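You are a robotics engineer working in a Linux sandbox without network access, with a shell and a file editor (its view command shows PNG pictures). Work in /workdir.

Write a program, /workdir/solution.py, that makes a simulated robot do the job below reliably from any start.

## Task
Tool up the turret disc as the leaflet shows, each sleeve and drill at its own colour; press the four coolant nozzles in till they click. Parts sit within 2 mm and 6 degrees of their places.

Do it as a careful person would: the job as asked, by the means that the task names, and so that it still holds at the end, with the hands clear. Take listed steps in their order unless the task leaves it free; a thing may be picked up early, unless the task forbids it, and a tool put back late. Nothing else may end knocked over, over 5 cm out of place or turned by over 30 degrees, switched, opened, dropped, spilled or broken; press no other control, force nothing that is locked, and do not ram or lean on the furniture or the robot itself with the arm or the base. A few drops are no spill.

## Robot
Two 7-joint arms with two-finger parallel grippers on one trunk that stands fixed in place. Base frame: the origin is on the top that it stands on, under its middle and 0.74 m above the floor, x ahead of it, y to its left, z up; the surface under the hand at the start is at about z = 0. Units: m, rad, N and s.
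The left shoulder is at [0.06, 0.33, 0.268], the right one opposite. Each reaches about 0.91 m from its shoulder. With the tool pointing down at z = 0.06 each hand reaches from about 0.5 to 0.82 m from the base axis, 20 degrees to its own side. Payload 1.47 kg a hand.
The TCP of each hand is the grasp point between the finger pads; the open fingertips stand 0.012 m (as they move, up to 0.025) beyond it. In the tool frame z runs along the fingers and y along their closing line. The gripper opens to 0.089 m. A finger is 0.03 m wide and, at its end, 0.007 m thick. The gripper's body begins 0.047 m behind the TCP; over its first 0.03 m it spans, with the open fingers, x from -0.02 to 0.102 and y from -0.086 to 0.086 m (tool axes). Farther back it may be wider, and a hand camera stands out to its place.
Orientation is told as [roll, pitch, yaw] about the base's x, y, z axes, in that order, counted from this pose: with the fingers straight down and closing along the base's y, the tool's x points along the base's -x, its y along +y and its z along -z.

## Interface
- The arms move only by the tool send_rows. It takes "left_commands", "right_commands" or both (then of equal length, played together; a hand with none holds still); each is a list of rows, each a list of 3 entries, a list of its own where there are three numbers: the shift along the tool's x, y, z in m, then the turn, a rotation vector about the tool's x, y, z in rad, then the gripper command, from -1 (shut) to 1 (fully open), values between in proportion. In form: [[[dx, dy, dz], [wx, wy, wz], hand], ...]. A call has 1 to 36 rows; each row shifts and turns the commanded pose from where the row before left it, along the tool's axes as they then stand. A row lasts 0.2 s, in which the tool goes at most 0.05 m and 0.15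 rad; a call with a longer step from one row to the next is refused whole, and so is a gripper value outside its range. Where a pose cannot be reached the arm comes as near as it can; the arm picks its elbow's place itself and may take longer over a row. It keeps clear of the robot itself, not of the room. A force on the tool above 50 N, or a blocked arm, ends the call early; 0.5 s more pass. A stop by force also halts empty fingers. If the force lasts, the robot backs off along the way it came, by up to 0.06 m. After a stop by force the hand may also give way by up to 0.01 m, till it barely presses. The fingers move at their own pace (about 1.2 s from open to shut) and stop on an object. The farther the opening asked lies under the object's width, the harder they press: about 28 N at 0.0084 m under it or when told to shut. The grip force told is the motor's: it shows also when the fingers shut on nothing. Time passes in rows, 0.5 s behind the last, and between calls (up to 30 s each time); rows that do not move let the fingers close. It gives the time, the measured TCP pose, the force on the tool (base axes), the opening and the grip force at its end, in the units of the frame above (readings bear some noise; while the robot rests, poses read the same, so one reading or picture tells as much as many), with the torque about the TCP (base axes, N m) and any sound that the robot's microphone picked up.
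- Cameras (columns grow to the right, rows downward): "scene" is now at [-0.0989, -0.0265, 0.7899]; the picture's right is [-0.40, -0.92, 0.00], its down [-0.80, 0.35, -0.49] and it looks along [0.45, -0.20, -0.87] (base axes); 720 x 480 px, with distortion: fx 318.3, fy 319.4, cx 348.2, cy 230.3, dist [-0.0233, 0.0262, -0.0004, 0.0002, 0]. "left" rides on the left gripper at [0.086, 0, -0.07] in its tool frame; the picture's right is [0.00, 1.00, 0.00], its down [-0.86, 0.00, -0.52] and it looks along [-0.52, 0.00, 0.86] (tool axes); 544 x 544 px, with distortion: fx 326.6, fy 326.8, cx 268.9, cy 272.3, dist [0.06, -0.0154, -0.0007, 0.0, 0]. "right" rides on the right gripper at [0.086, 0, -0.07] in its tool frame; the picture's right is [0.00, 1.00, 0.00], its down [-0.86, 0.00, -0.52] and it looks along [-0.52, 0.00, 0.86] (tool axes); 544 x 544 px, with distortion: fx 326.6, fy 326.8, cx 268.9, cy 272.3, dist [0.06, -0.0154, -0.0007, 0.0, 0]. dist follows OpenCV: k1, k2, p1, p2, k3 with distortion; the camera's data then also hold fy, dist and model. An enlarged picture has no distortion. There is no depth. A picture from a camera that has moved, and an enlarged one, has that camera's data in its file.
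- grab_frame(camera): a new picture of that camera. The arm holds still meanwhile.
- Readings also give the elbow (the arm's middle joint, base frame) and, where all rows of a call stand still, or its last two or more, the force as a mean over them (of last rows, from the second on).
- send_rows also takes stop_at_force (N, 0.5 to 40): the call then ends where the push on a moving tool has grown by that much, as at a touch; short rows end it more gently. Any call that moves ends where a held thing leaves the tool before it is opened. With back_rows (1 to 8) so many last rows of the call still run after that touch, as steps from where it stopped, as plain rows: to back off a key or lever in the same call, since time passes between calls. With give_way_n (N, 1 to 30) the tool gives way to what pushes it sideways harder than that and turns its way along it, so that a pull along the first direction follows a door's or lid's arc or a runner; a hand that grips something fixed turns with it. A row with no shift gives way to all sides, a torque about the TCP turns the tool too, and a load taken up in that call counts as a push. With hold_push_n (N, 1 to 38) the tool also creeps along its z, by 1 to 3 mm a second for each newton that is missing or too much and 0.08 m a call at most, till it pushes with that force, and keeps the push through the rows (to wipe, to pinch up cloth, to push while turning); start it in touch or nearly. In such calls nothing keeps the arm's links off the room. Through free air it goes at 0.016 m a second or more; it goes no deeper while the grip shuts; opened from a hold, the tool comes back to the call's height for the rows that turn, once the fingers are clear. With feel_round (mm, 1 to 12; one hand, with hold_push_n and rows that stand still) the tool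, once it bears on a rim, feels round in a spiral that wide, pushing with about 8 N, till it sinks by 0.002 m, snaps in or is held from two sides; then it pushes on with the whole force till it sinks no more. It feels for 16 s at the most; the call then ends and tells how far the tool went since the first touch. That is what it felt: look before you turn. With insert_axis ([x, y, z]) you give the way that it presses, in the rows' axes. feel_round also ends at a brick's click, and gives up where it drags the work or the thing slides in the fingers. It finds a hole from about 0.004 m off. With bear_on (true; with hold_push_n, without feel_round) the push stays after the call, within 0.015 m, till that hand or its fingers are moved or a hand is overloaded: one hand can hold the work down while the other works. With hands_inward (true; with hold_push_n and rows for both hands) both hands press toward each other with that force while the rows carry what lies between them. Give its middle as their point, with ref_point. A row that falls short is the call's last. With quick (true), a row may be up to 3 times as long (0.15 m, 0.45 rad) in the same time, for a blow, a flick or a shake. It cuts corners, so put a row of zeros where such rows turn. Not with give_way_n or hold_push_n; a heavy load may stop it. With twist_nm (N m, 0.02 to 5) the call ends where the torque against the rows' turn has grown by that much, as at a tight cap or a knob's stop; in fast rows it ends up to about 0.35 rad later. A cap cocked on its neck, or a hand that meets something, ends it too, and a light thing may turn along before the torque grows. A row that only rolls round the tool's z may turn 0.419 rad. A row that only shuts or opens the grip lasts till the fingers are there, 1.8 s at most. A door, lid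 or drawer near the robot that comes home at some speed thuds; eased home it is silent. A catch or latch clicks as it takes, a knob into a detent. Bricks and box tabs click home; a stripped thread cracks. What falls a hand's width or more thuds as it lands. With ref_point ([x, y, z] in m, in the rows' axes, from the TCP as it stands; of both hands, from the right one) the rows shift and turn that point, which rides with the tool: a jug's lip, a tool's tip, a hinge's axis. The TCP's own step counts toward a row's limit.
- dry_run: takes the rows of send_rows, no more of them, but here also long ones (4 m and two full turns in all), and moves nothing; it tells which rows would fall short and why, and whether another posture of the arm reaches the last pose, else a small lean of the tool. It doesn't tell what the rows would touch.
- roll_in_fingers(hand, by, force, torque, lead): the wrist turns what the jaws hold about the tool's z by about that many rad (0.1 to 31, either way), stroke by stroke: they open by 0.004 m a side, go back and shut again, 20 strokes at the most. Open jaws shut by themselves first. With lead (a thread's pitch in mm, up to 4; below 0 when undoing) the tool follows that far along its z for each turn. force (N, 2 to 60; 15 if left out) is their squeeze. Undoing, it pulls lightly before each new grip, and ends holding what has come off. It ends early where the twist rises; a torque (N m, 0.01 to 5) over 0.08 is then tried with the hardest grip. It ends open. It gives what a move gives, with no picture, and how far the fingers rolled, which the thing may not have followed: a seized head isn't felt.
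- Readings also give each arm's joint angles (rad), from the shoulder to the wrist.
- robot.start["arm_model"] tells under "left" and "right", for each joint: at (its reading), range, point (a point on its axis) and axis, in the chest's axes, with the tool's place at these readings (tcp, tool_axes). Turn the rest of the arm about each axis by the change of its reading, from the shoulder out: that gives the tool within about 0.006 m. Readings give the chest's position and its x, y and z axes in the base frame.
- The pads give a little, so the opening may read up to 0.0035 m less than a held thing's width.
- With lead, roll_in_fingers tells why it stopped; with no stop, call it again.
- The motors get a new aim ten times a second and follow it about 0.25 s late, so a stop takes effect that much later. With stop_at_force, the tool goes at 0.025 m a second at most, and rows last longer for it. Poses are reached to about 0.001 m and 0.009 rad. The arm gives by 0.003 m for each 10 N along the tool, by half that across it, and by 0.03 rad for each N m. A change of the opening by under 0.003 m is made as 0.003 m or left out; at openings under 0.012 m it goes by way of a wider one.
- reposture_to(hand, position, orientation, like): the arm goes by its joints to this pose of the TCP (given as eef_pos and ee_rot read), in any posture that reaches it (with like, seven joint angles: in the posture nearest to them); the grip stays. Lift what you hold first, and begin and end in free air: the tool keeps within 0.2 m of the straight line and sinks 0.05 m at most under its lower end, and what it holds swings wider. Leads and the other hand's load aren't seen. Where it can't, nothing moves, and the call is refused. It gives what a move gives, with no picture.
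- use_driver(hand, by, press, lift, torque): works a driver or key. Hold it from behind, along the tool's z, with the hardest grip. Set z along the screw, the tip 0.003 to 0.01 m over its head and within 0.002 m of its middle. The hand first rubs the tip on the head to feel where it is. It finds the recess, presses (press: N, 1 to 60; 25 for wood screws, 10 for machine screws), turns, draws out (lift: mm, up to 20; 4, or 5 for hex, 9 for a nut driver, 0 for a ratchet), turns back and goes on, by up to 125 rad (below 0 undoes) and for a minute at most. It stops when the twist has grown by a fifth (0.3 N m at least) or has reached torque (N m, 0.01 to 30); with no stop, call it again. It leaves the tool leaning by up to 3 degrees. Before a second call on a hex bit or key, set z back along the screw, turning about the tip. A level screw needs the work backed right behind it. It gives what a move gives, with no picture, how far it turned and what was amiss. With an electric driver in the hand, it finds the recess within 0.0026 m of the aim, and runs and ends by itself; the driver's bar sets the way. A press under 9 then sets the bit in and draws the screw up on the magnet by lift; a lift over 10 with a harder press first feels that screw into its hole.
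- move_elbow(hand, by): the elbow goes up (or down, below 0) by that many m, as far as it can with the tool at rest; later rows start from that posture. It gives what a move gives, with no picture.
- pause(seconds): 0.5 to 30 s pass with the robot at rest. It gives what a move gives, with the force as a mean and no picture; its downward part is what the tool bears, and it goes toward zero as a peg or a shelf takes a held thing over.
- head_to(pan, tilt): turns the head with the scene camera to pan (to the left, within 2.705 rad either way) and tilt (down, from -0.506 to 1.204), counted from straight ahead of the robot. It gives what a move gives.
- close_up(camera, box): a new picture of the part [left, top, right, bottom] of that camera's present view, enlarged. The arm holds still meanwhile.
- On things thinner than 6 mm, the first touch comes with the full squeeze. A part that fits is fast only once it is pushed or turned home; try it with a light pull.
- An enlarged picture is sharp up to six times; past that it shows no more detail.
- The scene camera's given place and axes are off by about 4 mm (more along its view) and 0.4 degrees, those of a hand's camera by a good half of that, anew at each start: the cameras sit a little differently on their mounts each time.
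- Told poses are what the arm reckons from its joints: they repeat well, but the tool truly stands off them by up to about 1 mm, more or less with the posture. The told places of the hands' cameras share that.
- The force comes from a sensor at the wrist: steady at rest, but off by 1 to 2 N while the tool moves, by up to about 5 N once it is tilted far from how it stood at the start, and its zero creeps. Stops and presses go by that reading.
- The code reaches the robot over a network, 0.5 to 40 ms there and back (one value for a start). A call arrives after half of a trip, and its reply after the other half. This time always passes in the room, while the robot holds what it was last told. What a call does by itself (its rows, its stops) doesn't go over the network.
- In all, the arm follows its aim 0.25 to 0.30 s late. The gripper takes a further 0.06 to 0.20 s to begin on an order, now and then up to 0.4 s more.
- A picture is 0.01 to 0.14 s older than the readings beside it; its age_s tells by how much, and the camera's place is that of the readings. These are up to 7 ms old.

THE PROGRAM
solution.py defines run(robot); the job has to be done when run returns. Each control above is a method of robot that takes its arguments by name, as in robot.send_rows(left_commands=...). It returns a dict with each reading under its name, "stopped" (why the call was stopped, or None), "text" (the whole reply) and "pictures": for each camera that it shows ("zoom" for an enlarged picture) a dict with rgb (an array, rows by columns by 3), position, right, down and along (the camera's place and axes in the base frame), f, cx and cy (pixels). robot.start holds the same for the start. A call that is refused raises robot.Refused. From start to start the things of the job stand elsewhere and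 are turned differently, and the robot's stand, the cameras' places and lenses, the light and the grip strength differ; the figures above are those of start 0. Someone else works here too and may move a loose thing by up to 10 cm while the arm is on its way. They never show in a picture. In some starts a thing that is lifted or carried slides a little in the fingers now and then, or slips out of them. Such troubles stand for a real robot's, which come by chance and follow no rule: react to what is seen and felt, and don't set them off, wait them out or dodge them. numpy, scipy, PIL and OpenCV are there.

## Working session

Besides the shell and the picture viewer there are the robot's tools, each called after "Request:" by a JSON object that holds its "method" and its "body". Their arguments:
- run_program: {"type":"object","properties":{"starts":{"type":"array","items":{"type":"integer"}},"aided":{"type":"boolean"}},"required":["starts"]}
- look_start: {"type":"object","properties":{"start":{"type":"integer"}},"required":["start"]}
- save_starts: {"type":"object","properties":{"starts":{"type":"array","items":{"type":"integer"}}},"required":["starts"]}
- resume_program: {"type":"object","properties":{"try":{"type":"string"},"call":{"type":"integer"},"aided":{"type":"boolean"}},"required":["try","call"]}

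Start 0 reads:
clock: 0.0
left_eef_pos: [0.3863, -0.0645, 0.3263]
left_ee_rot: [0.0, 0.001, 0.004]
left_force: [0.0, 0.0, 0.0]
left_torque: [0.0, 0.0, 0.0]
left_gripper_width: 0.0889
left_finger_force: 0.1
left_joint angles: [0.817, 0.115, 0.068, 1.621, -0.007, 1.407, -2.255]
left_elbow: [0.1161, 0.265, 0.5532]
right_eef_pos: [0.0682, -0.7304, 0.3311]
right_ee_rot: [0.0, 0.0, 0.0]
right_force: [0.0, 0.0, 0.0]
right_torque: [0.0, 0.0, 0.0]
right_gripper_width: 0.0889
right_finger_force: 0.0
right_joint angles: [-1.529, -0.267, -0.019, 2.021, -0.005, 1.386, 1.595]
right_elbow: [0.058, -0.304, 0.565]
chest position: [0.0, -0.0001, 0.2679]
chest axes: [[1.0, 0.0, 0.0], [0.0, 1.0, 0.0], [0.0, 0.0, 1.0]]
head pan, tilt: [-0.408, 1.056]
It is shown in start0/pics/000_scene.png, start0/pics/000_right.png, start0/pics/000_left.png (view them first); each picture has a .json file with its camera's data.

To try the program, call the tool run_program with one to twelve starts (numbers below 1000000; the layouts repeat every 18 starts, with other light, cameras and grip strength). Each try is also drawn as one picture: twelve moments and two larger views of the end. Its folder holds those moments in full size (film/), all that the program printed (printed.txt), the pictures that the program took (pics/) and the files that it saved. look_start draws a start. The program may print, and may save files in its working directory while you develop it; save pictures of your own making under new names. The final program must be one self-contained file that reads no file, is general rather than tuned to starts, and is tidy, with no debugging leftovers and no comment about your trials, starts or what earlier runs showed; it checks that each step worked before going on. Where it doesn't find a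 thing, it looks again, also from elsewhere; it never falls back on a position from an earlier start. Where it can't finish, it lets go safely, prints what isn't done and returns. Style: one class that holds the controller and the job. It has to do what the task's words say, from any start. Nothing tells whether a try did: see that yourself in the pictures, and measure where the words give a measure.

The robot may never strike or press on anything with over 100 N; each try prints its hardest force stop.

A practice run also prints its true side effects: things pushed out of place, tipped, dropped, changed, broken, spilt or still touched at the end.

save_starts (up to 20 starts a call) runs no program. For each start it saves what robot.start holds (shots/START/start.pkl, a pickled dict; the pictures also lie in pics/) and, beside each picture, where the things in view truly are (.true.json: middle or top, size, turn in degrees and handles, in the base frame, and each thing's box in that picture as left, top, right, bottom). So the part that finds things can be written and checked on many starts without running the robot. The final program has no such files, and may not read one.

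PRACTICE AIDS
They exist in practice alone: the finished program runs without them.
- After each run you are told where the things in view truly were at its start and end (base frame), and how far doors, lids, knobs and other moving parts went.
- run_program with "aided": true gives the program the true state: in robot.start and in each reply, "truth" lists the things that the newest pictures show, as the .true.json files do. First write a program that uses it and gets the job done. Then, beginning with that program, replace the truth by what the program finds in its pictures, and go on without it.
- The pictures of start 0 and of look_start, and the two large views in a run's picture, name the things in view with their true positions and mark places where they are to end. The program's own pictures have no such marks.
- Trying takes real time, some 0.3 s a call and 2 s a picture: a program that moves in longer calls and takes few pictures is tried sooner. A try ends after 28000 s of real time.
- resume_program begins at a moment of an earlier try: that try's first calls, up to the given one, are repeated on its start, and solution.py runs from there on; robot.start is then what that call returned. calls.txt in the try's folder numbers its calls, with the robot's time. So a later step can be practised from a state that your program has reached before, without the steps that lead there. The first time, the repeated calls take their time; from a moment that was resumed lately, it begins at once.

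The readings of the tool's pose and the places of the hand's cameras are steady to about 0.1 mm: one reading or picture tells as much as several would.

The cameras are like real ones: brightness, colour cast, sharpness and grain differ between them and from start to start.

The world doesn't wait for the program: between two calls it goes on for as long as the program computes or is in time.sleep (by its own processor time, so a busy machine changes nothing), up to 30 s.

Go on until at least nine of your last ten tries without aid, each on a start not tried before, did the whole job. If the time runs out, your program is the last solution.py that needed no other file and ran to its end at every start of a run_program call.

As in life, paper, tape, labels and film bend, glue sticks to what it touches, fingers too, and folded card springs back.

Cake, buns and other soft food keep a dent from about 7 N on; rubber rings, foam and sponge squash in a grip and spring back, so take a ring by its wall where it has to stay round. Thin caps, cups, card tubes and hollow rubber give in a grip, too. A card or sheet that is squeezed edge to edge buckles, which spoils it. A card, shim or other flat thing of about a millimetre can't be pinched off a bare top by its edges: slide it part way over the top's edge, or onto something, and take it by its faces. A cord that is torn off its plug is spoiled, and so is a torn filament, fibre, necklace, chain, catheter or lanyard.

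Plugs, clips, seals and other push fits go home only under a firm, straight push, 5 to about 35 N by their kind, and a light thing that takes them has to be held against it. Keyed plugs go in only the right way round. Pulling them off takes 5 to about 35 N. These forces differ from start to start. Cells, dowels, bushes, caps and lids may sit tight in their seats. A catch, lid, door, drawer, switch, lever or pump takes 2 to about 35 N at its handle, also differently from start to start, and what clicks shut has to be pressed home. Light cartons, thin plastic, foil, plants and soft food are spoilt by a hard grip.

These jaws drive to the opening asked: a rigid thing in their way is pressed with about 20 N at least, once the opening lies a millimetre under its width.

```bash
cd /workdir; ls -laR . | head -50; cat start0/pics/*.json; nproc; free -g; python3 -c "import numpy, scipy, cv2, PIL; print(numpy.__version__, scipy.__version__, cv2.__version__, PIL.__version__)"; python3 --version
```

```text
.:
total 16
drwxr-xr-x  4 agent agent 4096 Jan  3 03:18 .
drwxr-xr-x 22 root  root  4096 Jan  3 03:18 ..
drwxr-xr-x  2 agent agent 4096 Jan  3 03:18 pics
drwxr-xr-x  3 agent agent 4096 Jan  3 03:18 start0

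./pics:
total 8
drwxr-xr-x 2 agent agent 4096 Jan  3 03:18 .
drwxr-xr-x 4 agent agent 4096 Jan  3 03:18 ..

./start0:
total 12
drwxr-xr-x 3 agent agent 4096 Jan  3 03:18 .
drwxr-xr-x 4 agent agent 4096 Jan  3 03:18 ..
drwxr-xr-x 2 agent agent 4096 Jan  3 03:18 pics

./start0/pics:
total 1244
drwxr-xr-x 2 agent agent   4096 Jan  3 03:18 .
drwxr-xr-x 3 agent agent   4096 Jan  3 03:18 ..
-rw-r--r-- 1 agent agent    270 Jan  1  1970 000_left.json
-rw-r--r-- 1 agent agent 415079 Jan  1  1970 000_left.png
-rw-r--r-- 1 agent agent    267 Jan  1  1970 000_right.json
-rw-r--r-- 1 agent agent 373491 Jan  1  1970 000_right.png
-rw-r--r-- 1 agent agent    280 Jan  1  1970 000_scene.json
-rw-r--r-- 1 agent agent 457582 Jan  1  1970 000_scene.png
{"position": [0.3006, -0.0661, 0.3966], "right": [-0.0044, 1.0, 0.0005], "down": [0.8573, 0.0035, 0.5148], "along": [0.5148, 0.0028, -0.8573], "f": 326.6, "cx": 268.9, "cy": 272.3, "fy": 326.8, "dist": [0.06, -0.0154, -0.0007, 0.0, 0], "model": "radial", "age_s": 0.043}{"position": [-0.018, -0.7318, 0.4023], "right": [-0.0016, 1.0, 0.0], "down": [0.8563, 0.0014, 0.5166], "along": [0.5166, 0.0008, -0.8563], "f": 326.6, "cx": 268.9, "cy": 272.3, "fy": 326.8, "dist": [0.06, -0.0154, -0.0007, 0.0, 0], "model": "radial", "age_s": 0.023}{"position": [-0.0989, -0.0265, 0.7899], "right": [-0.3973, -0.9177, 0.0], "down": [-0.7989, 0.3458, -0.4921], "along": [0.4516, -0.1955, -0.8706], "f": 318.3, "cx": 348.2, "cy": 230.3, "fy": 319.4, "dist": [-0.0233, 0.0262, -0.0004, 0.0002, 0], "model": "radial", "age_s": 0.026}2
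               total        used        free      shared  buff/cache   available
Mem:               3           0           3           0           0           3
Swap:              0           0           0
2.3.5 1.16.1 4.12.0 12.3.0
Python 3.13.15
```

View /workdir/start0/pics/000_scene.png

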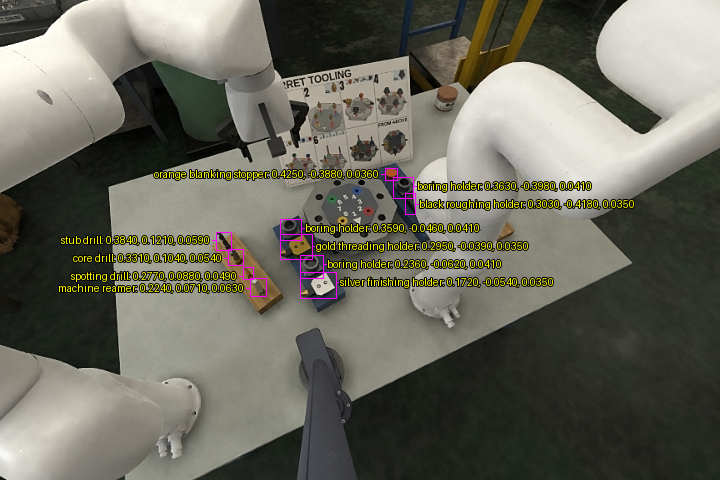

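View /workdir/start0/pics/000_left.png

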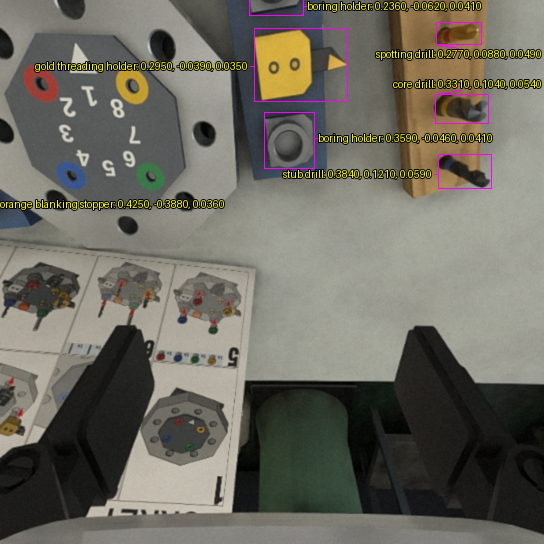

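View /workdir/start0/pics/000_right.png

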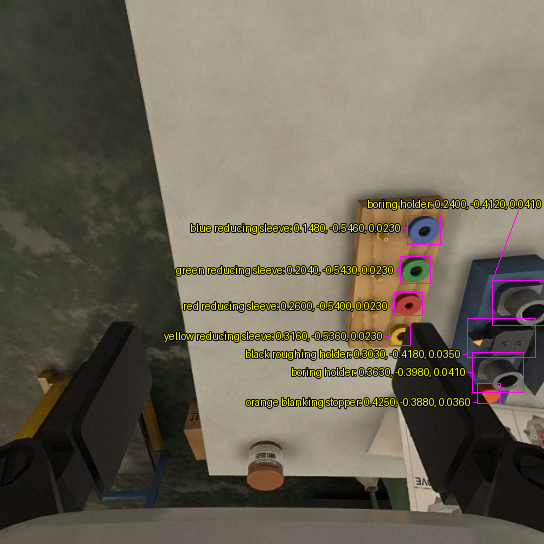

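Request:
{"method": "save_starts", "body": {"starts": [0,1,2,3,4,5,6,7,8,9,10,11,12,13,14,15,16,17]}}

```text
shots/0: start.pkl, pics/000_scene.true.json, pics/000_right.true.json, pics/000_left.true.json
shots/1: start.pkl, pics/000_scene.true.json, pics/000_right.true.json, pics/000_left.true.json
shots/2: start.pkl, pics/000_scene.true.json, pics/000_right.true.json, pics/000_left.true.json
shots/3: start.pkl, pics/000_scene.true.json, pics/000_right.true.json, pics/000_left.true.json
shots/4: start.pkl, pics/000_scene.true.json, pics/000_right.true.json, pics/000_left.true.json
shots/5: start.pkl, pics/000_scene.true.json, pics/000_right.true.json, pics/000_left.true.json
shots/6: start.pkl, pics/000_scene.true.json, pics/000_right.true.json, pics/000_left.true.json
shots/7: start.pkl, pics/000_scene.true.json, pics/000_right.true.json, pics/000_left.true.json
shots/8: start.pkl, pics/000_scene.true.json, pics/000_right.true.json, pics/000_left.true.json
shots/9: start.pkl, pics/000_scene.true.json, pics/000_right.true.json, pics/000_left.true.json
shots/10: start.pkl, pics/000_scene.true.json, pics/000_right.true.json, pics/000_left.true.json
shots/11: start.pkl, pics/000_scene.true.json, pics/000_right.true.json, pics/000_left.true.json
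shots/12: start.pkl, pics/000_scene.true.json, pics/000_right.true.json, pics/000_left.true.json
shots/13: start.pkl, pics/000_scene.true.json, pics/000_right.true.json, pics/000_left.true.json
shots/14: start.pkl, pics/000_scene.true.json, pics/000_right.true.json, pics/000_left.true.json
shots/15: start.pkl, pics/000_scene.true.json, pics/000_right.true.json, pics/000_left.true.json
shots/16: start.pkl, pics/000_scene.true.json, pics/000_right.true.json, pics/000_left.true.json
shots/17: start.pkl, pics/000_scene.true.json, pics/000_right.true.json, pics/000_left.true.json
```

```bash
cd /workdir; ls shots/0 shots/0/pics; cat shots/0/pics/*.true.json; python3 -c "
import pickle
d=pickle.load(open('shots/0/start.pkl','rb'))
for k,v in d.items():
    if k=='pictures':
        for c,p in v.items(): print(c,{a:(b if a!='rgb' else b.shape) for a,b in p.items()})
    else: print(k,repr(v))
"
```

```text
shots/0:
pics
start.pkl

shots/0/pics:
000_left.json
000_left.png
000_left.true.json
000_right.json
000_right.png
000_right.true.json
000_scene.json
000_scene.png
000_scene.true.json
{"time_s": 0.0, "things": [{"name": "black roughing holder", "centre": [0.303, -0.418, 0.035], "size": [0.072, 0.046, 0.058], "yaw": -84.0, "tilt": 0, "foot_top_z": [0.006, 0.064]}, {"name": "silver finishing holder", "centre": [0.172, -0.054, 0.035], "size": [0.08, 0.046, 0.058], "yaw": 97.0, "tilt": 0, "foot_top_z": [0.006, 0.064]}, {"name": "gold threading holder", "centre": [0.295, -0.039, 0.035], "size": [0.076, 0.046, 0.058], "yaw": 97.0, "tilt": 0, "foot_top_z": [0.006, 0.064], "box": [254, 28, 347, 101]}, {"name": "orange blanking stopper", "centre": [0.425, -0.388, 0.036], "size": [0.034, 0.034, 0.036], "yaw": -84.0, "tilt": 0, "foot_top_z": [0.018, 0.054], "box": [-8, 197, -5, 211]},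 {"name": "boring holder", "centre": [0.236, -0.062, 0.041], "size": [0.046, 0.046, 0.07], "yaw": 97.0, "tilt": 0, "foot_top_z": [0.006, 0.076], "box": [249, -4, 303, 15]}, {"name": "boring holder", "centre": [0.359, -0.046, 0.041], "size": [0.046, 0.046, 0.07], "yaw": 97.0, "tilt": 0, "foot_top_z": [0.006, 0.076], "box": [264, 112, 314, 168]}, {"name": "boring holder", "centre": [0.24, -0.412, 0.041], "size": [0.046, 0.046, 0.07], "yaw": -84.0, "tilt": 0, "foot_top_z": [0.006, 0.076]}, {"name": "boring holder", "centre": [0.363, -0.398, 0.041], "size": [0.046, 0.046, 0.07], "yaw": -84.0, "tilt": 0, "foot_top_z": [0.006, 0.076]}, {"name": "green reducing sleeve", "centre": [0.204, -0.543, 0.023], "size": [0.034, 0.034, 0.031], "yaw": -87.0, "tilt": 0, "foot_top_z": [0.007, 0.038]}, {"name": "machine reamer", "centre": [0.224, 0.071, 0.063], "size": [0.014, 0.014, 0.11], "yaw": -73.0, "tilt": 0, "foot_top_z": [0.008, 0.118]}, {"name": "red reducing sleeve", "centre": [0.26, -0.54, 0.023], "size": [0.034, 0.034, 0.031], "yaw": -87.0, "tilt": 0, "foot_top_z": [0.007, 0.038]}, {"name": "spotting drill", "centre": [0.277, 0.088, 0.049], "size": [0.01, 0.01, 0.082], "yaw": -73.0, "tilt": 0, "foot_top_z": [0.008, 0.09], "box": [436, 22, 481, 44]}, {"name": "yellow reducing sleeve", "centre": [0.316, -0.536, 0.023], "size": [0.034, 0.034, 0.031], "yaw": -87.0, "tilt": 0, "foot_top_z": [0.007, 0.038]}, {"name": "core drill", "centre": [0.331, 0.104, 0.054], "size": [0.016, 0.016, 0.092], "yaw": -73.0, "tilt": 0, "foot_top_z": [0.008, 0.1], "box": [435, 94, 488, 123]}, {"name": "blue reducing sleeve", "centre": [0.148, -0.546, 0.023], "size": [0.034, 0.034, 0.031], "yaw": -87.0, "tilt": 0, "foot_top_z": [0.007, 0.038]}, {"name": "stub drill", "centre": [0.384, 0.121, 0.059], "size":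 [0.012, 0.012, 0.102], "yaw": -73.0, "tilt": 0, "foot_top_z": [0.008, 0.11], "box": [438, 154, 491, 188]}]}{"time_s": 0.0, "things": [{"name": "black roughing holder", "centre": [0.303, -0.418, 0.035], "size": [0.072, 0.046, 0.058], "yaw": -84.0, "tilt": 0, "foot_top_z": [0.006, 0.064], "box": [467, 318, 535, 357]}, {"name": "silver finishing holder", "centre": [0.172, -0.054, 0.035], "size": [0.08, 0.046, 0.058], "yaw": 97.0, "tilt": 0, "foot_top_z": [0.006, 0.064]}, {"name": "gold threading holder", "centre": [0.295, -0.039, 0.035], "size": [0.076, 0.046, 0.058], "yaw": 97.0, "tilt": 0, "foot_top_z": [0.006, 0.064]}, {"name": "orange blanking stopper", "centre": [0.425, -0.388, 0.036], "size": [0.034, 0.034, 0.036], "yaw": -84.0, "tilt": 0, "foot_top_z": [0.018, 0.054], "box": [477, 383, 500, 403]}, {"name": "boring holder", "centre": [0.236, -0.062, 0.041], "size": [0.046, 0.046, 0.07], "yaw": 97.0, "tilt": 0, "foot_top_z": [0.006, 0.076]}, {"name": "boring holder", "centre": [0.359, -0.046, 0.041], "size": [0.046, 0.046, 0.07], "yaw": 97.0, "tilt": 0, "foot_top_z": [0.006, 0.076]}, {"name": "boring holder", "centre": [0.24, -0.412, 0.041], "size": [0.046, 0.046, 0.07], "yaw": -84.0, "tilt": 0, "foot_top_z": [0.006, 0.076], "box": [492, 280, 545, 325]}, {"name": "boring holder", "centre": [0.363, -0.398, 0.041], "size": [0.046, 0.046, 0.07], "yaw": -84.0, "tilt": 0, "foot_top_z": [0.006, 0.076], "box": [472, 352, 523, 392]}, {"name": "green reducing sleeve", "centre": [0.204, -0.543, 0.023], "size": [0.034, 0.034, 0.031], "yaw": -87.0, "tilt": 0, "foot_top_z": [0.007, 0.038], "box": [400, 256, 430, 283]}, {"name": "machine reamer", "centre": [0.224, 0.071, 0.063], "size": [0.014, 0.014, 0.11], "yaw": -73.0, "tilt": 0, "foot_top_z": [0.008, 0.118]}, {"name": "red reducing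 sleeve", "centre": [0.26, -0.54, 0.023], "size": [0.034, 0.034, 0.031], "yaw": -87.0, "tilt": 0, "foot_top_z": [0.007, 0.038], "box": [394, 292, 422, 315]}, {"name": "spotting drill", "centre": [0.277, 0.088, 0.049], "size": [0.01, 0.01, 0.082], "yaw": -73.0, "tilt": 0, "foot_top_z": [0.008, 0.09]}, {"name": "yellow reducing sleeve", "centre": [0.316, -0.536, 0.023], "size": [0.034, 0.034, 0.031], "yaw": -87.0, "tilt": 0, "foot_top_z": [0.007, 0.038], "box": [389, 323, 410, 345]}, {"name": "core drill", "centre": [0.331, 0.104, 0.054], "size": [0.016, 0.016, 0.092], "yaw": -73.0, "tilt": 0, "foot_top_z": [0.008, 0.1]}, {"name": "blue reducing sleeve", "centre": [0.148, -0.546, 0.023], "size": [0.034, 0.034, 0.031], "yaw": -87.0, "tilt": 0, "foot_top_z": [0.007, 0.038], "box": [407, 215, 440, 244]}, {"name": "stub drill", "centre": [0.384, 0.121, 0.059], "size": [0.012, 0.012, 0.102], "yaw": -73.0, "tilt": 0, "foot_top_z": [0.008, 0.11]}]}{"time_s": 0.0, "things": [{"name": "black roughing holder", "centre": [0.303, -0.418, 0.035], "size": [0.072, 0.046, 0.058], "yaw": -84.0, "tilt": 0, "foot_top_z": [0.006, 0.064], "box": [405, 193, 415, 214]}, {"name": "silver finishing holder", "centre": [0.172, -0.054, 0.035], "size": [0.08, 0.046, 0.058], "yaw": 97.0, "tilt": 0, "foot_top_z": [0.006, 0.064], "box": [300, 272, 336, 298]}, {"name": "gold threading holder", "centre": [0.295, -0.039, 0.035], "size": [0.076, 0.046, 0.058], "yaw": 97.0, "tilt": 0, "foot_top_z": [0.006, 0.064], "box": [280, 234, 312, 259]}, {"name": "orange blanking stopper", "centre": [0.425, -0.388, 0.036], "size": [0.034, 0.034, 0.036], "yaw": -84.0, "tilt": 0, "foot_top_z": [0.018, 0.054], "box": [385, 168, 397, 180]}, {"name": "boring holder", "centre": [0.236, -0.062, 0.041], "size": [0.046, 0.046, 0.07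], "yaw": 97.0, "tilt": 0, "foot_top_z": [0.006, 0.076], "box": [300, 255, 323, 278]}, {"name": "boring holder", "centre": [0.359, -0.046, 0.041], "size": [0.046, 0.046, 0.07], "yaw": 97.0, "tilt": 0, "foot_top_z": [0.006, 0.076], "box": [280, 219, 301, 240]}, {"name": "boring holder", "centre": [0.24, -0.412, 0.041], "size": [0.046, 0.046, 0.07], "yaw": -84.0, "tilt": 0, "foot_top_z": [0.006, 0.076]}, {"name": "boring holder", "centre": [0.363, -0.398, 0.041], "size": [0.046, 0.046, 0.07], "yaw": -84.0, "tilt": 0, "foot_top_z": [0.006, 0.076], "box": [393, 177, 413, 198]}, {"name": "green reducing sleeve", "centre": [0.204, -0.543, 0.023], "size": [0.034, 0.034, 0.031], "yaw": -87.0, "tilt": 0, "foot_top_z": [0.007, 0.038]}, {"name": "machine reamer", "centre": [0.224, 0.071, 0.063], "size": [0.014, 0.014, 0.11], "yaw": -73.0, "tilt": 0, "foot_top_z": [0.008, 0.118], "box": [250, 278, 266, 296]}, {"name": "red reducing sleeve", "centre": [0.26, -0.54, 0.023], "size": [0.034, 0.034, 0.031], "yaw": -87.0, "tilt": 0, "foot_top_z": [0.007, 0.038]}, {"name": "spotting drill", "centre": [0.277, 0.088, 0.049], "size": [0.01, 0.01, 0.082], "yaw": -73.0, "tilt": 0, "foot_top_z": [0.008, 0.09], "box": [243, 267, 253, 279]}, {"name": "yellow reducing sleeve", "centre": [0.316, -0.536, 0.023], "size": [0.034, 0.034, 0.031], "yaw": -87.0, "tilt": 0, "foot_top_z": [0.007, 0.038]}, {"name": "core drill", "centre": [0.331, 0.104, 0.054], "size": [0.016, 0.016, 0.092], "yaw": -73.0, "tilt": 0, "foot_top_z": [0.008, 0.1], "box": [228, 249, 243, 265]}, {"name": "blue reducing sleeve", "centre": [0.148, -0.546, 0.023], "size": [0.034, 0.034, 0.031], "yaw": -87.0, "tilt": 0, "foot_top_z": [0.007, 0.038]}, {"name": "stub drill", "centre": [0.384, 0.121, 0.059], "size": [0.012, 0.012, 0.102],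 "yaw": -73.0, "tilt": 0, "foot_top_z": [0.008, 0.11], "box": [216, 232, 231, 250]}]}stopped None
text 'clock: 0.0\nleft_eef_pos: [0.3863, -0.0645, 0.3263]\nleft_ee_rot: [0.0, 0.001, 0.004]\nleft_force: [0.0, 0.0, 0.0]\nleft_torque: [0.0, 0.0, 0.0]\nleft_gripper_width: 0.0889\nleft_finger_force: 0.1\nleft_joint angles: [0.817, 0.115, 0.068, 1.621, -0.007, 1.407, -2.255]\nleft_elbow: [0.1161, 0.265, 0.5532]\nright_eef_pos: [0.0682, -0.7304, 0.3311]\nright_ee_rot: [0.0, 0.0, 0.0]\nright_force: [0.0, 0.0, 0.0]\nright_torque: [0.0, 0.0, 0.0]\nright_gripper_width: 0.0889\nright_finger_force: 0.0\nright_joint angles: [-1.529, -0.267, -0.019, 2.021, -0.005, 1.386, 1.595]\nright_elbow: [0.058, -0.304, 0.565]\nchest position: [0.0, -0.0001, 0.2679]\nchest axes: [[1.0, 0.0, 0.0], [0.0, 1.0, 0.0], [0.0, 0.0, 1.0]]\nhead pan, tilt: [-0.408, 1.056]'
clock 0.0
left_eef_pos [0.3863, -0.0645, 0.3263]
left_ee_rot [0.0, 0.001, 0.004]
left_force [0.0, 0.0, 0.0]
left_torque [0.0, 0.0, 0.0]
left_gripper_width 0.0889
left_finger_force 0.1
left_joint angles [0.817, 0.115, 0.068, 1.621, -0.007, 1.407, -2.255]
left_elbow [0.1161, 0.265, 0.5532]
right_eef_pos [0.0682, -0.7304, 0.3311]
right_ee_rot [0.0, 0.0, 0.0]
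right_force [0.0, 0.0, 0.0]
right_torque [0.0, 0.0, 0.0]
right_gripper_width 0.0889
right_finger_force 0.0
right_joint angles [-1.529, -0.267, -0.019, 2.021, -0.005, 1.386, 1.595]
right_elbow [0.058, -0.304, 0.565]
chest position [0.0, -0.0001, 0.2679]
chest axes [[1.0, 0.0, 0.0], [0.0, 1.0, 0.0], [0.0, 0.0, 1.0]]
head pan, tilt [-0.408, 1.056]
scene {'position': array([-0.0989, -0.0265,  0.7899]), 'right': array([-0.3973, -0.9177,  0.    ]), 'down': array([-0.7989,  0.3458, -0.4921]), 'along': array([ 0.4516, -0.1955, -0.8706]), 'f': 318.3, 'cx': 348.2, 'cy': 230.3, 'fy': 319.4, 'dist': array([-0.0233,  0.0262, -0.0004,  0.0002,  0.    ]), 'model': 'radial', 'age_s': 0.026, 'rgb': (480, 720, 3)}
right {'position': array([-0.018 , -0.7318,  0.4023]), 'right': array([-0.0016,  1.    ,  0.    ]), 'down': array([0.8563, 0.0014, 0.5166]), 'along': array([ 5.166e-01,  8.000e-04, -8.563e-01]), 'f': 326.6, 'cx': 268.9, 'cy': 272.3, 'fy': 326.8, 'dist': array([ 0.06  , -0.0154, -0.0007,  0.    ,  0.    ]), 'model': 'radial', 'age_s': 0.023, 'rgb': (544, 544, 3)}
left {'position': array([ 0.3006, -0.0661,  0.3966]), 'right': array([-4.4e-03,  1.0e+00,  5.0e-04]), 'down': array([0.8573, 0.0035, 0.5148]), 'along': array([ 0.5148,  0.0028, -0.8573]), 'f': 326.6, 'cx': 268.9, 'cy': 272.3, 'fy': 326.8, 'dist': array([ 0.06  , -0.0154, -0.0007,  0.    ,  0.    ]), 'model': 'radial', 'age_s': 0.043, 'rgb': (544, 544, 3)}
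arm_model {'left': {'at': [0.81647, 0.11484, 0.06754, 1.62089, -0.00646, 1.40743, -2.25409], 'range': [[-3.05433, 3.05433], [-2.02458, 2.05949], [-3.05433, 3.05433], [-0.05236, 3.15905], [-3.05433, 3.05433], [-1.65806, 3.10669], [-3.05433, 3.05433]], 'point': [[0.06, 0.33, 0.0], [0.06, 0.33, 0.0], [0.083, 0.3055, 0.2911], [0.116, 0.2652, 0.2851], [0.3386, -0.0057, 0.3054], [0.3386, -0.0057, 0.3054], [0.3865, -0.0645, 0.2083]], 'axis': [[0.0, 0.0, -1.0], [0.7288, 0.6848, 0.0], [-0.0785, 0.0835, -0.9934], [0.773, 0.6344, -0.0077], [-0.6249, 0.7633, 0.164], [0.7737, 0.6336, -0.0013], [0.0019, -0.0002, 1.0]], 'slides': [False, False, False, False, False, False, False], 'tcp': [0.3863, -0.0645, 0.0585], 'tool_axes': [[-1.0, -0.0029, 0.0019], [-0.0029, 1.0, 0.0002], [-0.0019, 0.0002, -1.0]]}, 'right': {'at': [-1.52821, -0.26634, -0.0192, 2.02144, -0.00489, 1.38649, 1.5961], 'range': [[-3.05433, 3.05433], [-2.02458, 2.05949], [-3.05433, 3.05433], [-0.05236, 3.15905], [-3.05433, 3.05433], [-1.65806, 3.10669], [-3.05433, 3.05433]], 'point': [[0.06, -0.33, 0.0], [0.06, -0.33, 0.0], [0.0567, -0.2529, 0.2827], [0.0579, -0.3036, 0.2965], [0.0663, -0.6544, 0.3099], [0.0663, -0.6544, 0.3099], [0.0682, -0.7304, 0.2129]], 'axis': [[0.0, 0.0, 1.0], [0.9991, 0.0425, 0.0], [-0.0112, 0.263, 0.9647], [0.9997, 0.0241, 0.005], [0.0246, -0.9827, -0.1833], [0.9997, 0.025, 0.0003], [0.0003, 0.0, -1.0]], 'slides': [False, False, False, False, False, False, False], 'tcp': [0.0682, -0.7304, 0.0631], 'tool_axes': [[-1.0, 0.0003, -0.0003], [0.0003, 1.0, 0.0], [0.0003, 0.0, -1.0]]}}
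```

```bash
cd /workdir; mkdir -p v; python3 -c "
import pickle, numpy as np, cv2, json
for cam,n in (('scene',6),):
  for g in range(3):
    ims=[]
    for s in range(g*6,g*6+6):
        d=pickle.load(open(f'shots/{s}/start.pkl','rb'))
        im=d['pictures'][cam]['rgb'][:,:,::-1].copy()
        cv2.putText(im,str(s),(10,30),0,1,(0,255,255),2)
        ims.append(im)
    cv2.imwrite(f'v/{cam}{g}.png',np.vstack([np.hstack(ims[0:2]),np.hstack(ims[2:4]),np.hstack(ims[4:6])]))
for s in range(18):
    d=pickle.load(open(f'shots/{s}/start.pkl','rb'))
    print(s,d['left_eef_pos'],d['left_ee_rot'],d['right_eef_pos'],d['right_ee_rot'],d['head pan, tilt'],d['chest position'], d['pictures']['scene']['position'],d['pictures']['scene']['f'],d['pictures']['left']['f'])
"
```

```text
0 [0.3863, -0.0645, 0.3263] [0.0, 0.001, 0.004] [0.0682, -0.7304, 0.3311] [0.0, 0.0, 0.0] [-0.408, 1.056] [0.0, -0.0001, 0.2679] [-0.0989 -0.0265  0.7899] 318.3 326.6Traceback (most recent call last):
  File "<string>", line 14, in <module>
    print(s,d['left_eef_pos'],d['left_ee_rot'],d['right_eef_pos'],d['right_ee_rot'],d['head pan, tilt'],d['chest position'], d['pictures']['scene']['position'],d['pictures']['scene']['f'],d['pictures']['left']['f'])
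                                                                                    ~^^^^^^^^^^^^^^^^^^
KeyError: 'head pan, tilt'
```

View /workdir/v/scene0.png

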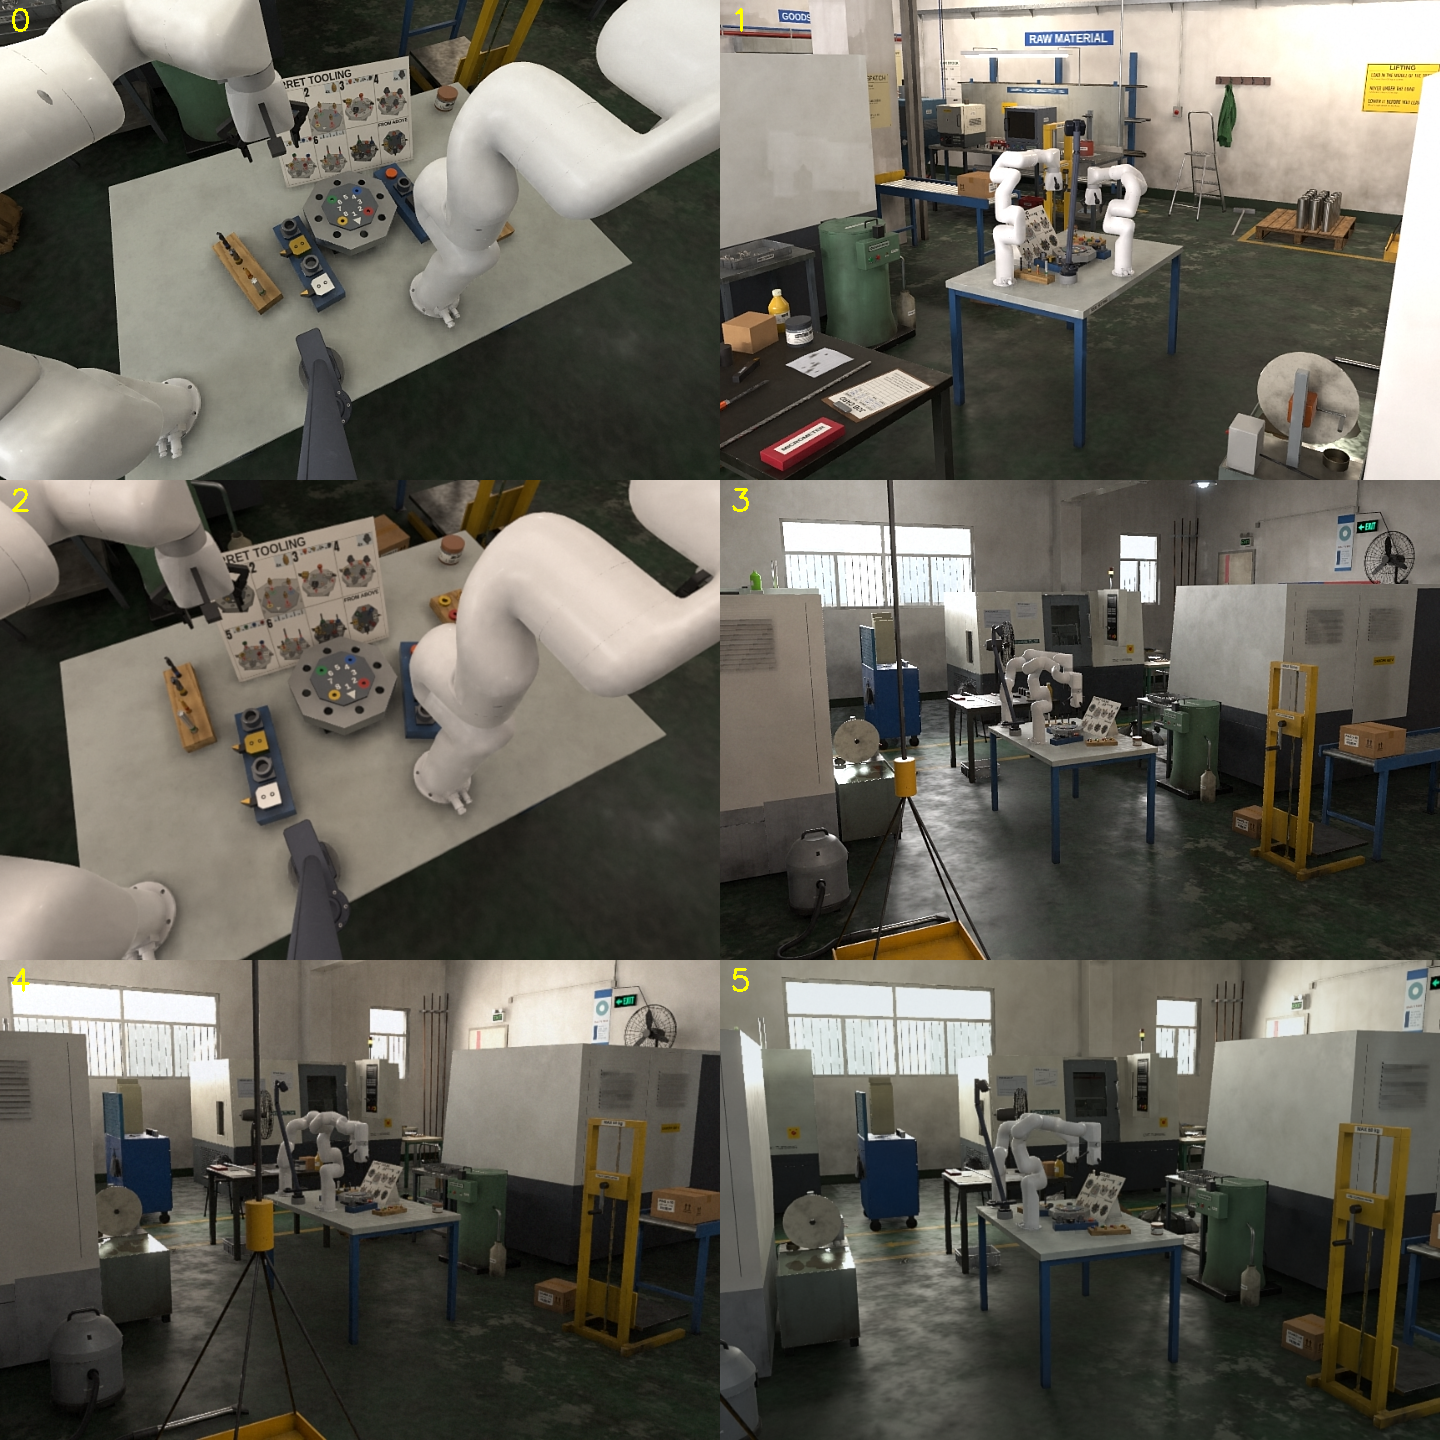

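```bash
cd /workdir; python3 -c "
import pickle, numpy as np, cv2, json
for s in range(18):
    d=pickle.load(open(f'shots/{s}/start.pkl','rb'))
    print(s,d['left_eef_pos'],d['left_ee_rot'],d['right_eef_pos'],d['right_ee_rot'],d.get('head pan, tilt'),d['chest position'], d['pictures']['scene']['position'],d['pictures']['scene']['f'],d['pictures']['left']['f'],d['pictures']['right']['f'],d['pictures']['left']['rgb'].shape, d['arm_model']['left']['point'][0], d['arm_model']['right']['point'][0])
for s in range(18):
    T={}
    for c in ('scene','left','right'):
        for t in json.load(open(f'shots/{s}/pics/000_{c}.true.json'))['things']:
            T[(t['name'],tuple(t['centre']))]=t
    print(s, '; '.join(f\"{k[0].split()[0][:4]} {k[1][0]:.3f},{k[1][1]:.3f} {t['yaw']:.0f}\" for k,t in T.items()))
for cam in ('left','right'):
    ims=[]
    for s in range(18):
        d=pickle.load(open(f'shots/{s}/start.pkl','rb'))
        im=cv2.resize(d['pictures'][cam]['rgb'][:,:,::-1].copy(),(300,300),interpolation=cv2.INTER_AREA)
        cv2.putText(im,str(s),(10,30),0,1,(0,255,255),2)
        ims.append(im)
    cv2.imwrite(f'v/{cam}.png',np.vstack([np.hstack(ims[0:6]),np.hstack(ims[6:12]),np.hstack(ims[12:18])]))
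"
```

```text
0 [0.3863, -0.0645, 0.3263] [0.0, 0.001, 0.004] [0.0682, -0.7304, 0.3311] [0.0, 0.0, 0.0] [-0.408, 1.056] [0.0, -0.0001, 0.2679] [-0.0989 -0.0265  0.7899] 318.3 326.6 326.6 (544, 544, 3) [0.06, 0.33, 0.0] [0.06, -0.33, 0.0]
1 [0.3916, -0.0102, 0.3751] [0.0, 0.0, 0.0] [0.6652, -0.3302, 0.216] [0.0, 0.0, 0.0] None [0.0001, 0.0, 0.268] [-3.1353  0.7978  1.1337] 639.2 326.6 326.6 (544, 544, 3) [0.06, 0.33, 0.0] [0.06, -0.33, 0.0]
2 [0.4633, -0.0065, 0.28] [0.0, -0.002, 0.002] [0.0683, -0.7303, 0.3571] [0.0, -0.002, 0.0] [-0.433, 1.063] [0.0001, 0.0001, 0.2681] [-0.0998 -0.0278  0.7895] 368.8 326.6 326.6 (544, 544, 3) [0.06, 0.33, 0.0] [0.06, -0.33, 0.0]
3 [0.4623, -0.0174, 0.3405] [0.0, 0.0, 0.0] [0.1861, -0.7109, 0.2769] [0.0, 0.0, -0.003] None [0.0001, 0.0002, 0.268] [-1.8241 -4.6521  1.0937] 639.2 326.6 326.6 (544, 544, 3) [0.06, 0.33, 0.0] [0.06, -0.33, 0.0]
4 [0.4621, -0.0295, 0.2923] [0.0, 0.0, 0.0] [0.0677, -0.7304, 0.3283] [0.0, 0.002, 0.0] None [-0.0001, -0.0001, 0.2681] [-2.0349 -4.0232  0.8581] 639.2 326.6 326.6 (544, 544, 3) [0.06, 0.33, 0.0] [0.06, -0.33, 0.0]
5 [0.4626, -0.0122, 0.2844] [0.0, 0.0, 0.0] [0.3794, -0.516, 0.3375] [-0.002, 0.0, 0.0] None [-0.0001, 0.0001, 0.268] [-1.1475 -3.807   0.8753] 639.2 326.6 326.6 (544, 544, 3) [0.06, 0.33, 0.0] [0.06, -0.33, 0.0]
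6 [0.4626, -0.0178, 0.3107] [0.0, 0.0, 0.0] [0.0685, -0.7301, 0.3632] [0.002, 0.0, 0.0] None [-0.0001, 0.0, 0.268] [-2.1935 -4.5634  1.5435] 639.2 326.6 326.6 (544, 544, 3) [0.06, 0.33, 0.0] [0.06, -0.33, 0.0]
7 [0.4625, -0.0146, 0.3178] [0.0, 0.0, 0.0] [0.186, -0.7103, 0.2814] [0.002, 0.0, 0.0] None [0.0, -0.0001, 0.2679] [-2.5992 -3.6858  1.5963] 639.2 326.6 326.6 (544, 544, 3) [0.06, 0.33, 0.0] [0.06, -0.33, 0.0]
8 [0.389, -0.0459, 0.3237] [0.0, 0.0, -0.002] [0.3462, -0.4346, 0.3743] [0.0, 0.0, 0.0] None [-0.0001, -0.0001, 0.2681] [-1.4824 -4.2466  0.9173] 639.2 326.6 326.6 (544, 544, 3) [0.06, 0.33, 0.0] [0.06, -0.33, 0.0]
9 [0.4623, -0.0266, 0.3516] [0.0, 0.0, 0.0] [0.0684, -0.7304, 0.3503] [0.0, 0.0, 0.002] None [0.0001, 0.0, 0.2681] [-2.4576 -5.1889  1.0664] 639.2 326.6 326.6 (544, 544, 3) [0.06, 0.33, 0.0] [0.06, -0.33, 0.0]
10 [0.4613, -0.0349, 0.249] [0.0, 0.0, 0.0] [0.068, -0.7304, 0.2793] [0.0, 0.0, 0.0] None [-0.0001, -0.0, 0.2679] [-2.1978 -3.932   1.2639] 639.2 326.6 326.6 (544, 544, 3) [0.06, 0.33, 0.0] [0.06, -0.33, 0.0]
11 [0.4626, -0.0135, 0.2877] [0.002, 0.0, 0.0] [0.0686, -0.7306, 0.3591] [0.0, -0.001, 0.0] None [-0.0001, -0.0, 0.2681] [-0.7873 -3.6574  0.9913] 639.2 326.6 326.6 (544, 544, 3) [0.06, 0.33, 0.0] [0.06, -0.33, 0.0]
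12 [0.3881, -0.0543, 0.2897] [0.0, 0.0, 0.0] [0.0679, -0.7304, 0.3078] [0.0, 0.0, 0.0] None [0.0001, 0.0001, 0.2679] [-0.8973 -3.7726  0.9372] 639.2 326.6 326.6 (544, 544, 3) [0.06, 0.33, 0.0] [0.06, -0.33, 0.0]
13 [0.3878, -0.0532, 0.3223] [0.002, -0.002, -0.002] [0.068, -0.7304, 0.3094] [0.0, 0.0, 0.0] None [-0.0, 0.0, 0.268] [-1.3826 -4.1711  1.341 ] 639.2 326.6 326.6 (544, 544, 3) [0.06, 0.33, 0.0] [0.06, -0.33, 0.0]
14 [0.3881, -0.0475, 0.3389] [0.0, 0.0, 0.0] [0.0686, -0.7306, 0.3664] [-0.002, 0.0, 0.002] None [0.0, 0.0001, 0.268] [-1.7543 -3.9292  0.9647] 639.2 326.6 326.6 (544, 544, 3) [0.06, 0.33, 0.0] [0.06, -0.33, 0.0]
15 [0.4616, -0.0284, 0.3036] [0.0, 0.0, 0.0] [0.0691, -0.7306, 0.3754] [-0.002, -0.002, 0.002] None [0.0002, -0.0002, 0.268] [-1.9755 -3.8975  0.9276] 639.2 326.6 326.6 (544, 544, 3) [0.06, 0.33, 0.0] [0.06, -0.33, 0.0]
16 [0.385, -0.0711, 0.3117] [0.0, 0.0, 0.0] [0.0675, -0.7304, 0.3448] [0.0, -0.002, -0.003] None [0.0, -0.0001, 0.2679] [-0.7513 -3.9358  1.4635] 639.2 326.6 326.6 (544, 544, 3) [0.06, 0.33, 0.0] [0.06, -0.33, 0.0]
17 [0.4538, -0.0902, 0.2754] [0.0, 0.0, 0.0] [0.186, -0.71, 0.3222] [0.0, 0.0, 0.0] None [0.0001, 0.0, 0.2679] [-1.9541 -3.9384  0.9216] 639.2 326.6 326.6 (544, 544, 3) [0.06, 0.33, 0.0] [0.06, -0.33, 0.0]
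0 blac 0.303,-0.418 -84; silv 0.172,-0.054 97; gold 0.295,-0.039 97; oran 0.425,-0.388 -84; bori 0.236,-0.062 97; bori 0.359,-0.046 97; bori 0.240,-0.412 -84; bori 0.363,-0.398 -84; gree 0.204,-0.543 -87; mach 0.224,0.071 -73; red 0.260,-0.540 -87; spot 0.277,0.088 -73; yell 0.316,-0.536 -87; core 0.331,0.104 -73; blue 0.148,-0.546 -87; stub 0.384,0.121 -73
1 blac 0.435,-0.278 -47; gold 0.248,0.052 122; oran 0.515,-0.182 -47; bori 0.203,0.007 122; bori 0.308,0.073 122; bori 0.381,-0.311 -47; bori 0.472,-0.227 -47; gree 0.646,-0.304 -36; mach 0.020,0.114 -47; red 0.679,-0.259 -36; yell 0.712,-0.214 -36; core 0.103,0.190 -47; blue 0.613,-0.349 -36; stub 0.144,0.228 -47; cool 0.653,-0.379 -36; cool 0.686,-0.334 -36
2 blac 0.241,-0.395 -115; silv 0.162,0.049 83; gold 0.285,0.033 83; oran 0.359,-0.434 -115; bori 0.222,0.025 83; bori 0.345,0.011 83; bori 0.190,-0.356 -115; bori 0.302,-0.410 -115; gree 0.377,-0.597 -92; mach 0.388,0.139 -90; red 0.433,-0.599 -92; spot 0.444,0.139 -90; yell 0.489,-0.600 -92; core 0.500,0.139 -90; blue 0.321,-0.596 -92; stub 0.556,0.139 -90
3 blac 0.224,-0.438 -79; gold 0.425,-0.042 88; oran 0.343,-0.399 -79; bori 0.362,-0.055 88; bori 0.486,-0.059 88; bori 0.160,-0.437 -79; bori 0.282,-0.413 -79; gree 0.425,-0.568 -107; mach 0.370,0.164 -123; red 0.479,-0.585 -107; spot 0.417,0.134 -123; yell 0.532,-0.601 -107; core 0.464,0.103 -123; blue 0.372,-0.551 -107; stub 0.511,0.072 -123; cool 0.357,-0.599 -107
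4 blac 0.243,-0.447 -71; gold 0.340,0.014 98; oran 0.355,-0.392 -71; bori 0.403,0.008 98; bori 0.180,-0.455 -71; bori 0.297,-0.415 -71; gree 0.342,-0.585 -81; mach 0.401,0.112 -81; red 0.397,-0.576 -81; spot 0.456,0.120 -81; yell 0.453,-0.568 -81; core 0.512,0.129 -81; blue 0.287,-0.593 -81; stub 0.567,0.138 -81; cool 0.294,-0.642 -81; cool 0.350,-0.634 -81
5 blac 0.263,-0.448 -101; silv 0.241,0.001 77; gold 0.361,-0.029 77; oran 0.388,-0.456 -101; bori 0.297,-0.029 77; bori 0.418,-0.058 77; bori 0.205,-0.424 -101; bori 0.327,-0.447 -101; gree 0.409,-0.582 -102; red 0.464,-0.595 -102; yell 0.519,-0.607 -102; blue 0.355,-0.570 -102; stub 0.328,0.150 -77; cool 0.344,-0.619 -102; cool 0.399,-0.631 -102; cool 0.453,-0.643 -102
6 blac 0.304,-0.407 -111; gold 0.353,0.001 101; bori 0.295,-0.025 101; bori 0.417,-0.002 101; bori 0.250,-0.373 -111; bori 0.366,-0.417 -111; gree 0.250,-0.585 -119; red 0.299,-0.612 -119; spot 0.361,0.122 -93; yell 0.348,-0.640 -119; core 0.417,0.119 -93; blue 0.201,-0.558 -119; stub 0.473,0.115 -93; cool 0.177,-0.601 -119; cool 0.226,-0.629 -119; cool 0.275,-0.656 -119
7 blac 0.335,-0.445 -103; gold 0.315,-0.027 109; oran 0.459,-0.456 -103; bori 0.379,-0.021 109; bori 0.277,-0.419 -103; bori 0.398,-0.446 -103; gree 0.398,-0.601 -66; red 0.449,-0.578 -66; yell 0.500,-0.555 -66; blue 0.347,-0.624 -66; stub 0.338,0.135 -74; cool 0.368,-0.670 -66; cool 0.419,-0.647 -66; cool 0.470,-0.624 -66; cool 0.521,-0.601 -66; leaf 0.628,-0.131 -90
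8 blac 0.326,-0.426 -95; silv 0.259,-0.025 85; gold 0.382,-0.038 85; oran 0.451,-0.422 -95; bori 0.319,-0.048 85; bori 0.443,-0.058 85; bori 0.265,-0.407 -95; bori 0.389,-0.419 -95; gree 0.434,-0.578 -124; mach 0.272,0.110 -92; red 0.481,-0.609 -124; spot 0.328,0.109 -92; yell 0.528,-0.641 -124; core 0.384,0.107 -92; blue 0.388,-0.547 -124; stub 0.440,0.105 -92
9 blac 0.223,-0.460 -97; gold 0.348,0.020 96; oran 0.348,-0.459 -97; bori 0.411,0.012 96; bori 0.164,-0.439 -97; bori 0.287,-0.454 -97; gree 0.307,-0.593 -82; mach 0.368,0.124 -69; red 0.362,-0.586 -82; spot 0.421,0.145 -69; yell 0.418,-0.578 -82; core 0.473,0.165 -69; blue 0.251,-0.601 -82; stub 0.525,0.186 -69; cool 0.258,-0.650 -82; cool 0.313,-0.643 -82
10 blac 0.321,-0.432 -76; gold 0.404,-0.037 88; oran 0.437,-0.386 -76; bori 0.341,-0.050 88; bori 0.465,-0.054 88; bori 0.257,-0.435 -76; bori 0.377,-0.405 -76; gree 0.308,-0.594 -109; mach 0.375,0.078 -89; red 0.361,-0.613 -109; spot 0.431,0.080 -89; yell 0.414,-0.631 -109; core 0.487,0.081 -89; blue 0.256,-0.576 -109; stub 0.543,0.082 -89; cool 0.239,-0.623 -109
11 blac 0.255,-0.455 -99; gold 0.284,-0.003 89; bori 0.221,-0.018 89; bori 0.345,-0.019 89; bori 0.196,-0.432 -99; bori 0.318,-0.452 -99; gree 0.299,-0.607 -79; red 0.354,-0.597 -79; spot 0.357,0.147 -55; yell 0.409,-0.586 -79; core 0.403,0.179 -55; blue 0.244,-0.617 -79; stub 0.449,0.211 -55; cool 0.253,-0.666 -79; cool 0.308,-0.656 -79; cool 0.363,-0.646 -79
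12 blac 0.333,-0.425 -107; silv 0.238,-0.023 86; gold 0.362,-0.033 86; bori 0.299,-0.044 86; bori 0.423,-0.051 86; bori 0.278,-0.395 -107; bori 0.396,-0.431 -107; gree 0.261,-0.569 -91; mach 0.353,0.136 -102; red 0.317,-0.570 -91; spot 0.408,0.124 -102; yell 0.373,-0.571 -91; core 0.463,0.112 -102; blue 0.205,-0.568 -91; stub 0.517,0.100 -102; cool 0.204,-0.618 -91
13 blac 0.273,-0.430 -78; gold 0.265,-0.020 112; oran 0.390,-0.389 -78; bori 0.328,-0.011 112; bori 0.209,-0.431 -78; bori 0.330,-0.405 -78; gree 0.355,-0.568 -96; mach 0.328,0.134 -84; red 0.411,-0.574 -96; spot 0.384,0.139 -84; yell 0.467,-0.580 -96; core 0.440,0.145 -84; blue 0.300,-0.562 -96; stub 0.495,0.150 -84; cool 0.294,-0.612 -96; cool 0.350,-0.618 -96
14 blac 0.343,-0.418 -72; silv 0.286,-0.042 104; gold 0.407,-0.013 104; oran 0.456,-0.364 -72; bori 0.350,-0.043 104; bori 0.470,-0.012 104; bori 0.280,-0.425 -72; bori 0.398,-0.386 -72; gree 0.258,-0.532 -95; mach 0.318,0.118 -94; red 0.314,-0.537 -95; spot 0.374,0.114 -94; yell 0.370,-0.542 -95; core 0.430,0.110 -94; blue 0.202,-0.527 -95; stub 0.486,0.106 -94
15 blac 0.281,-0.434 -111; gold 0.393,-0.006 107; bori 0.339,-0.039 107; bori 0.457,-0.001 107; bori 0.228,-0.399 -111; bori 0.344,-0.444 -111; gree 0.290,-0.606 -72; red 0.343,-0.589 -72; spot 0.387,0.182 -118; yell 0.396,-0.572 -72; core 0.436,0.155 -118; blue 0.237,-0.624 -72; stub 0.485,0.129 -118; cool 0.252,-0.671 -72; cool 0.306,-0.654 -72; cool 0.359,-0.636 -72
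16 blac 0.293,-0.457 -89; silv 0.246,0.013 88; gold 0.370,0.007 88; bori 0.308,-0.006 88; bori 0.432,-0.010 88; bori 0.231,-0.445 -89; bori 0.355,-0.443 -89; gree 0.251,-0.608 -58; mach 0.307,0.135 -96; red 0.298,-0.579 -58; spot 0.363,0.129 -96; yell 0.346,-0.550 -58; core 0.419,0.124 -96; blue 0.203,-0.638 -58; stub 0.474,0.118 -96; cool 0.229,-0.680 -58
17 blac 0.293,-0.430 -98; gold 0.419,-0.032 86; oran 0.418,-0.431 -98; bori 0.356,-0.043 86; bori 0.480,-0.051 86; bori 0.233,-0.408 -98; bori 0.356,-0.426 -98; gree 0.474,-0.568 -127; mach 0.346,0.112 -73; red 0.519,-0.602 -127; spot 0.399,0.128 -73; yell 0.564,-0.636 -127; core 0.453,0.145 -73; blue 0.429,-0.535 -127; stub 0.506,0.162 -73; cool 0.399,-0.575 -127
```

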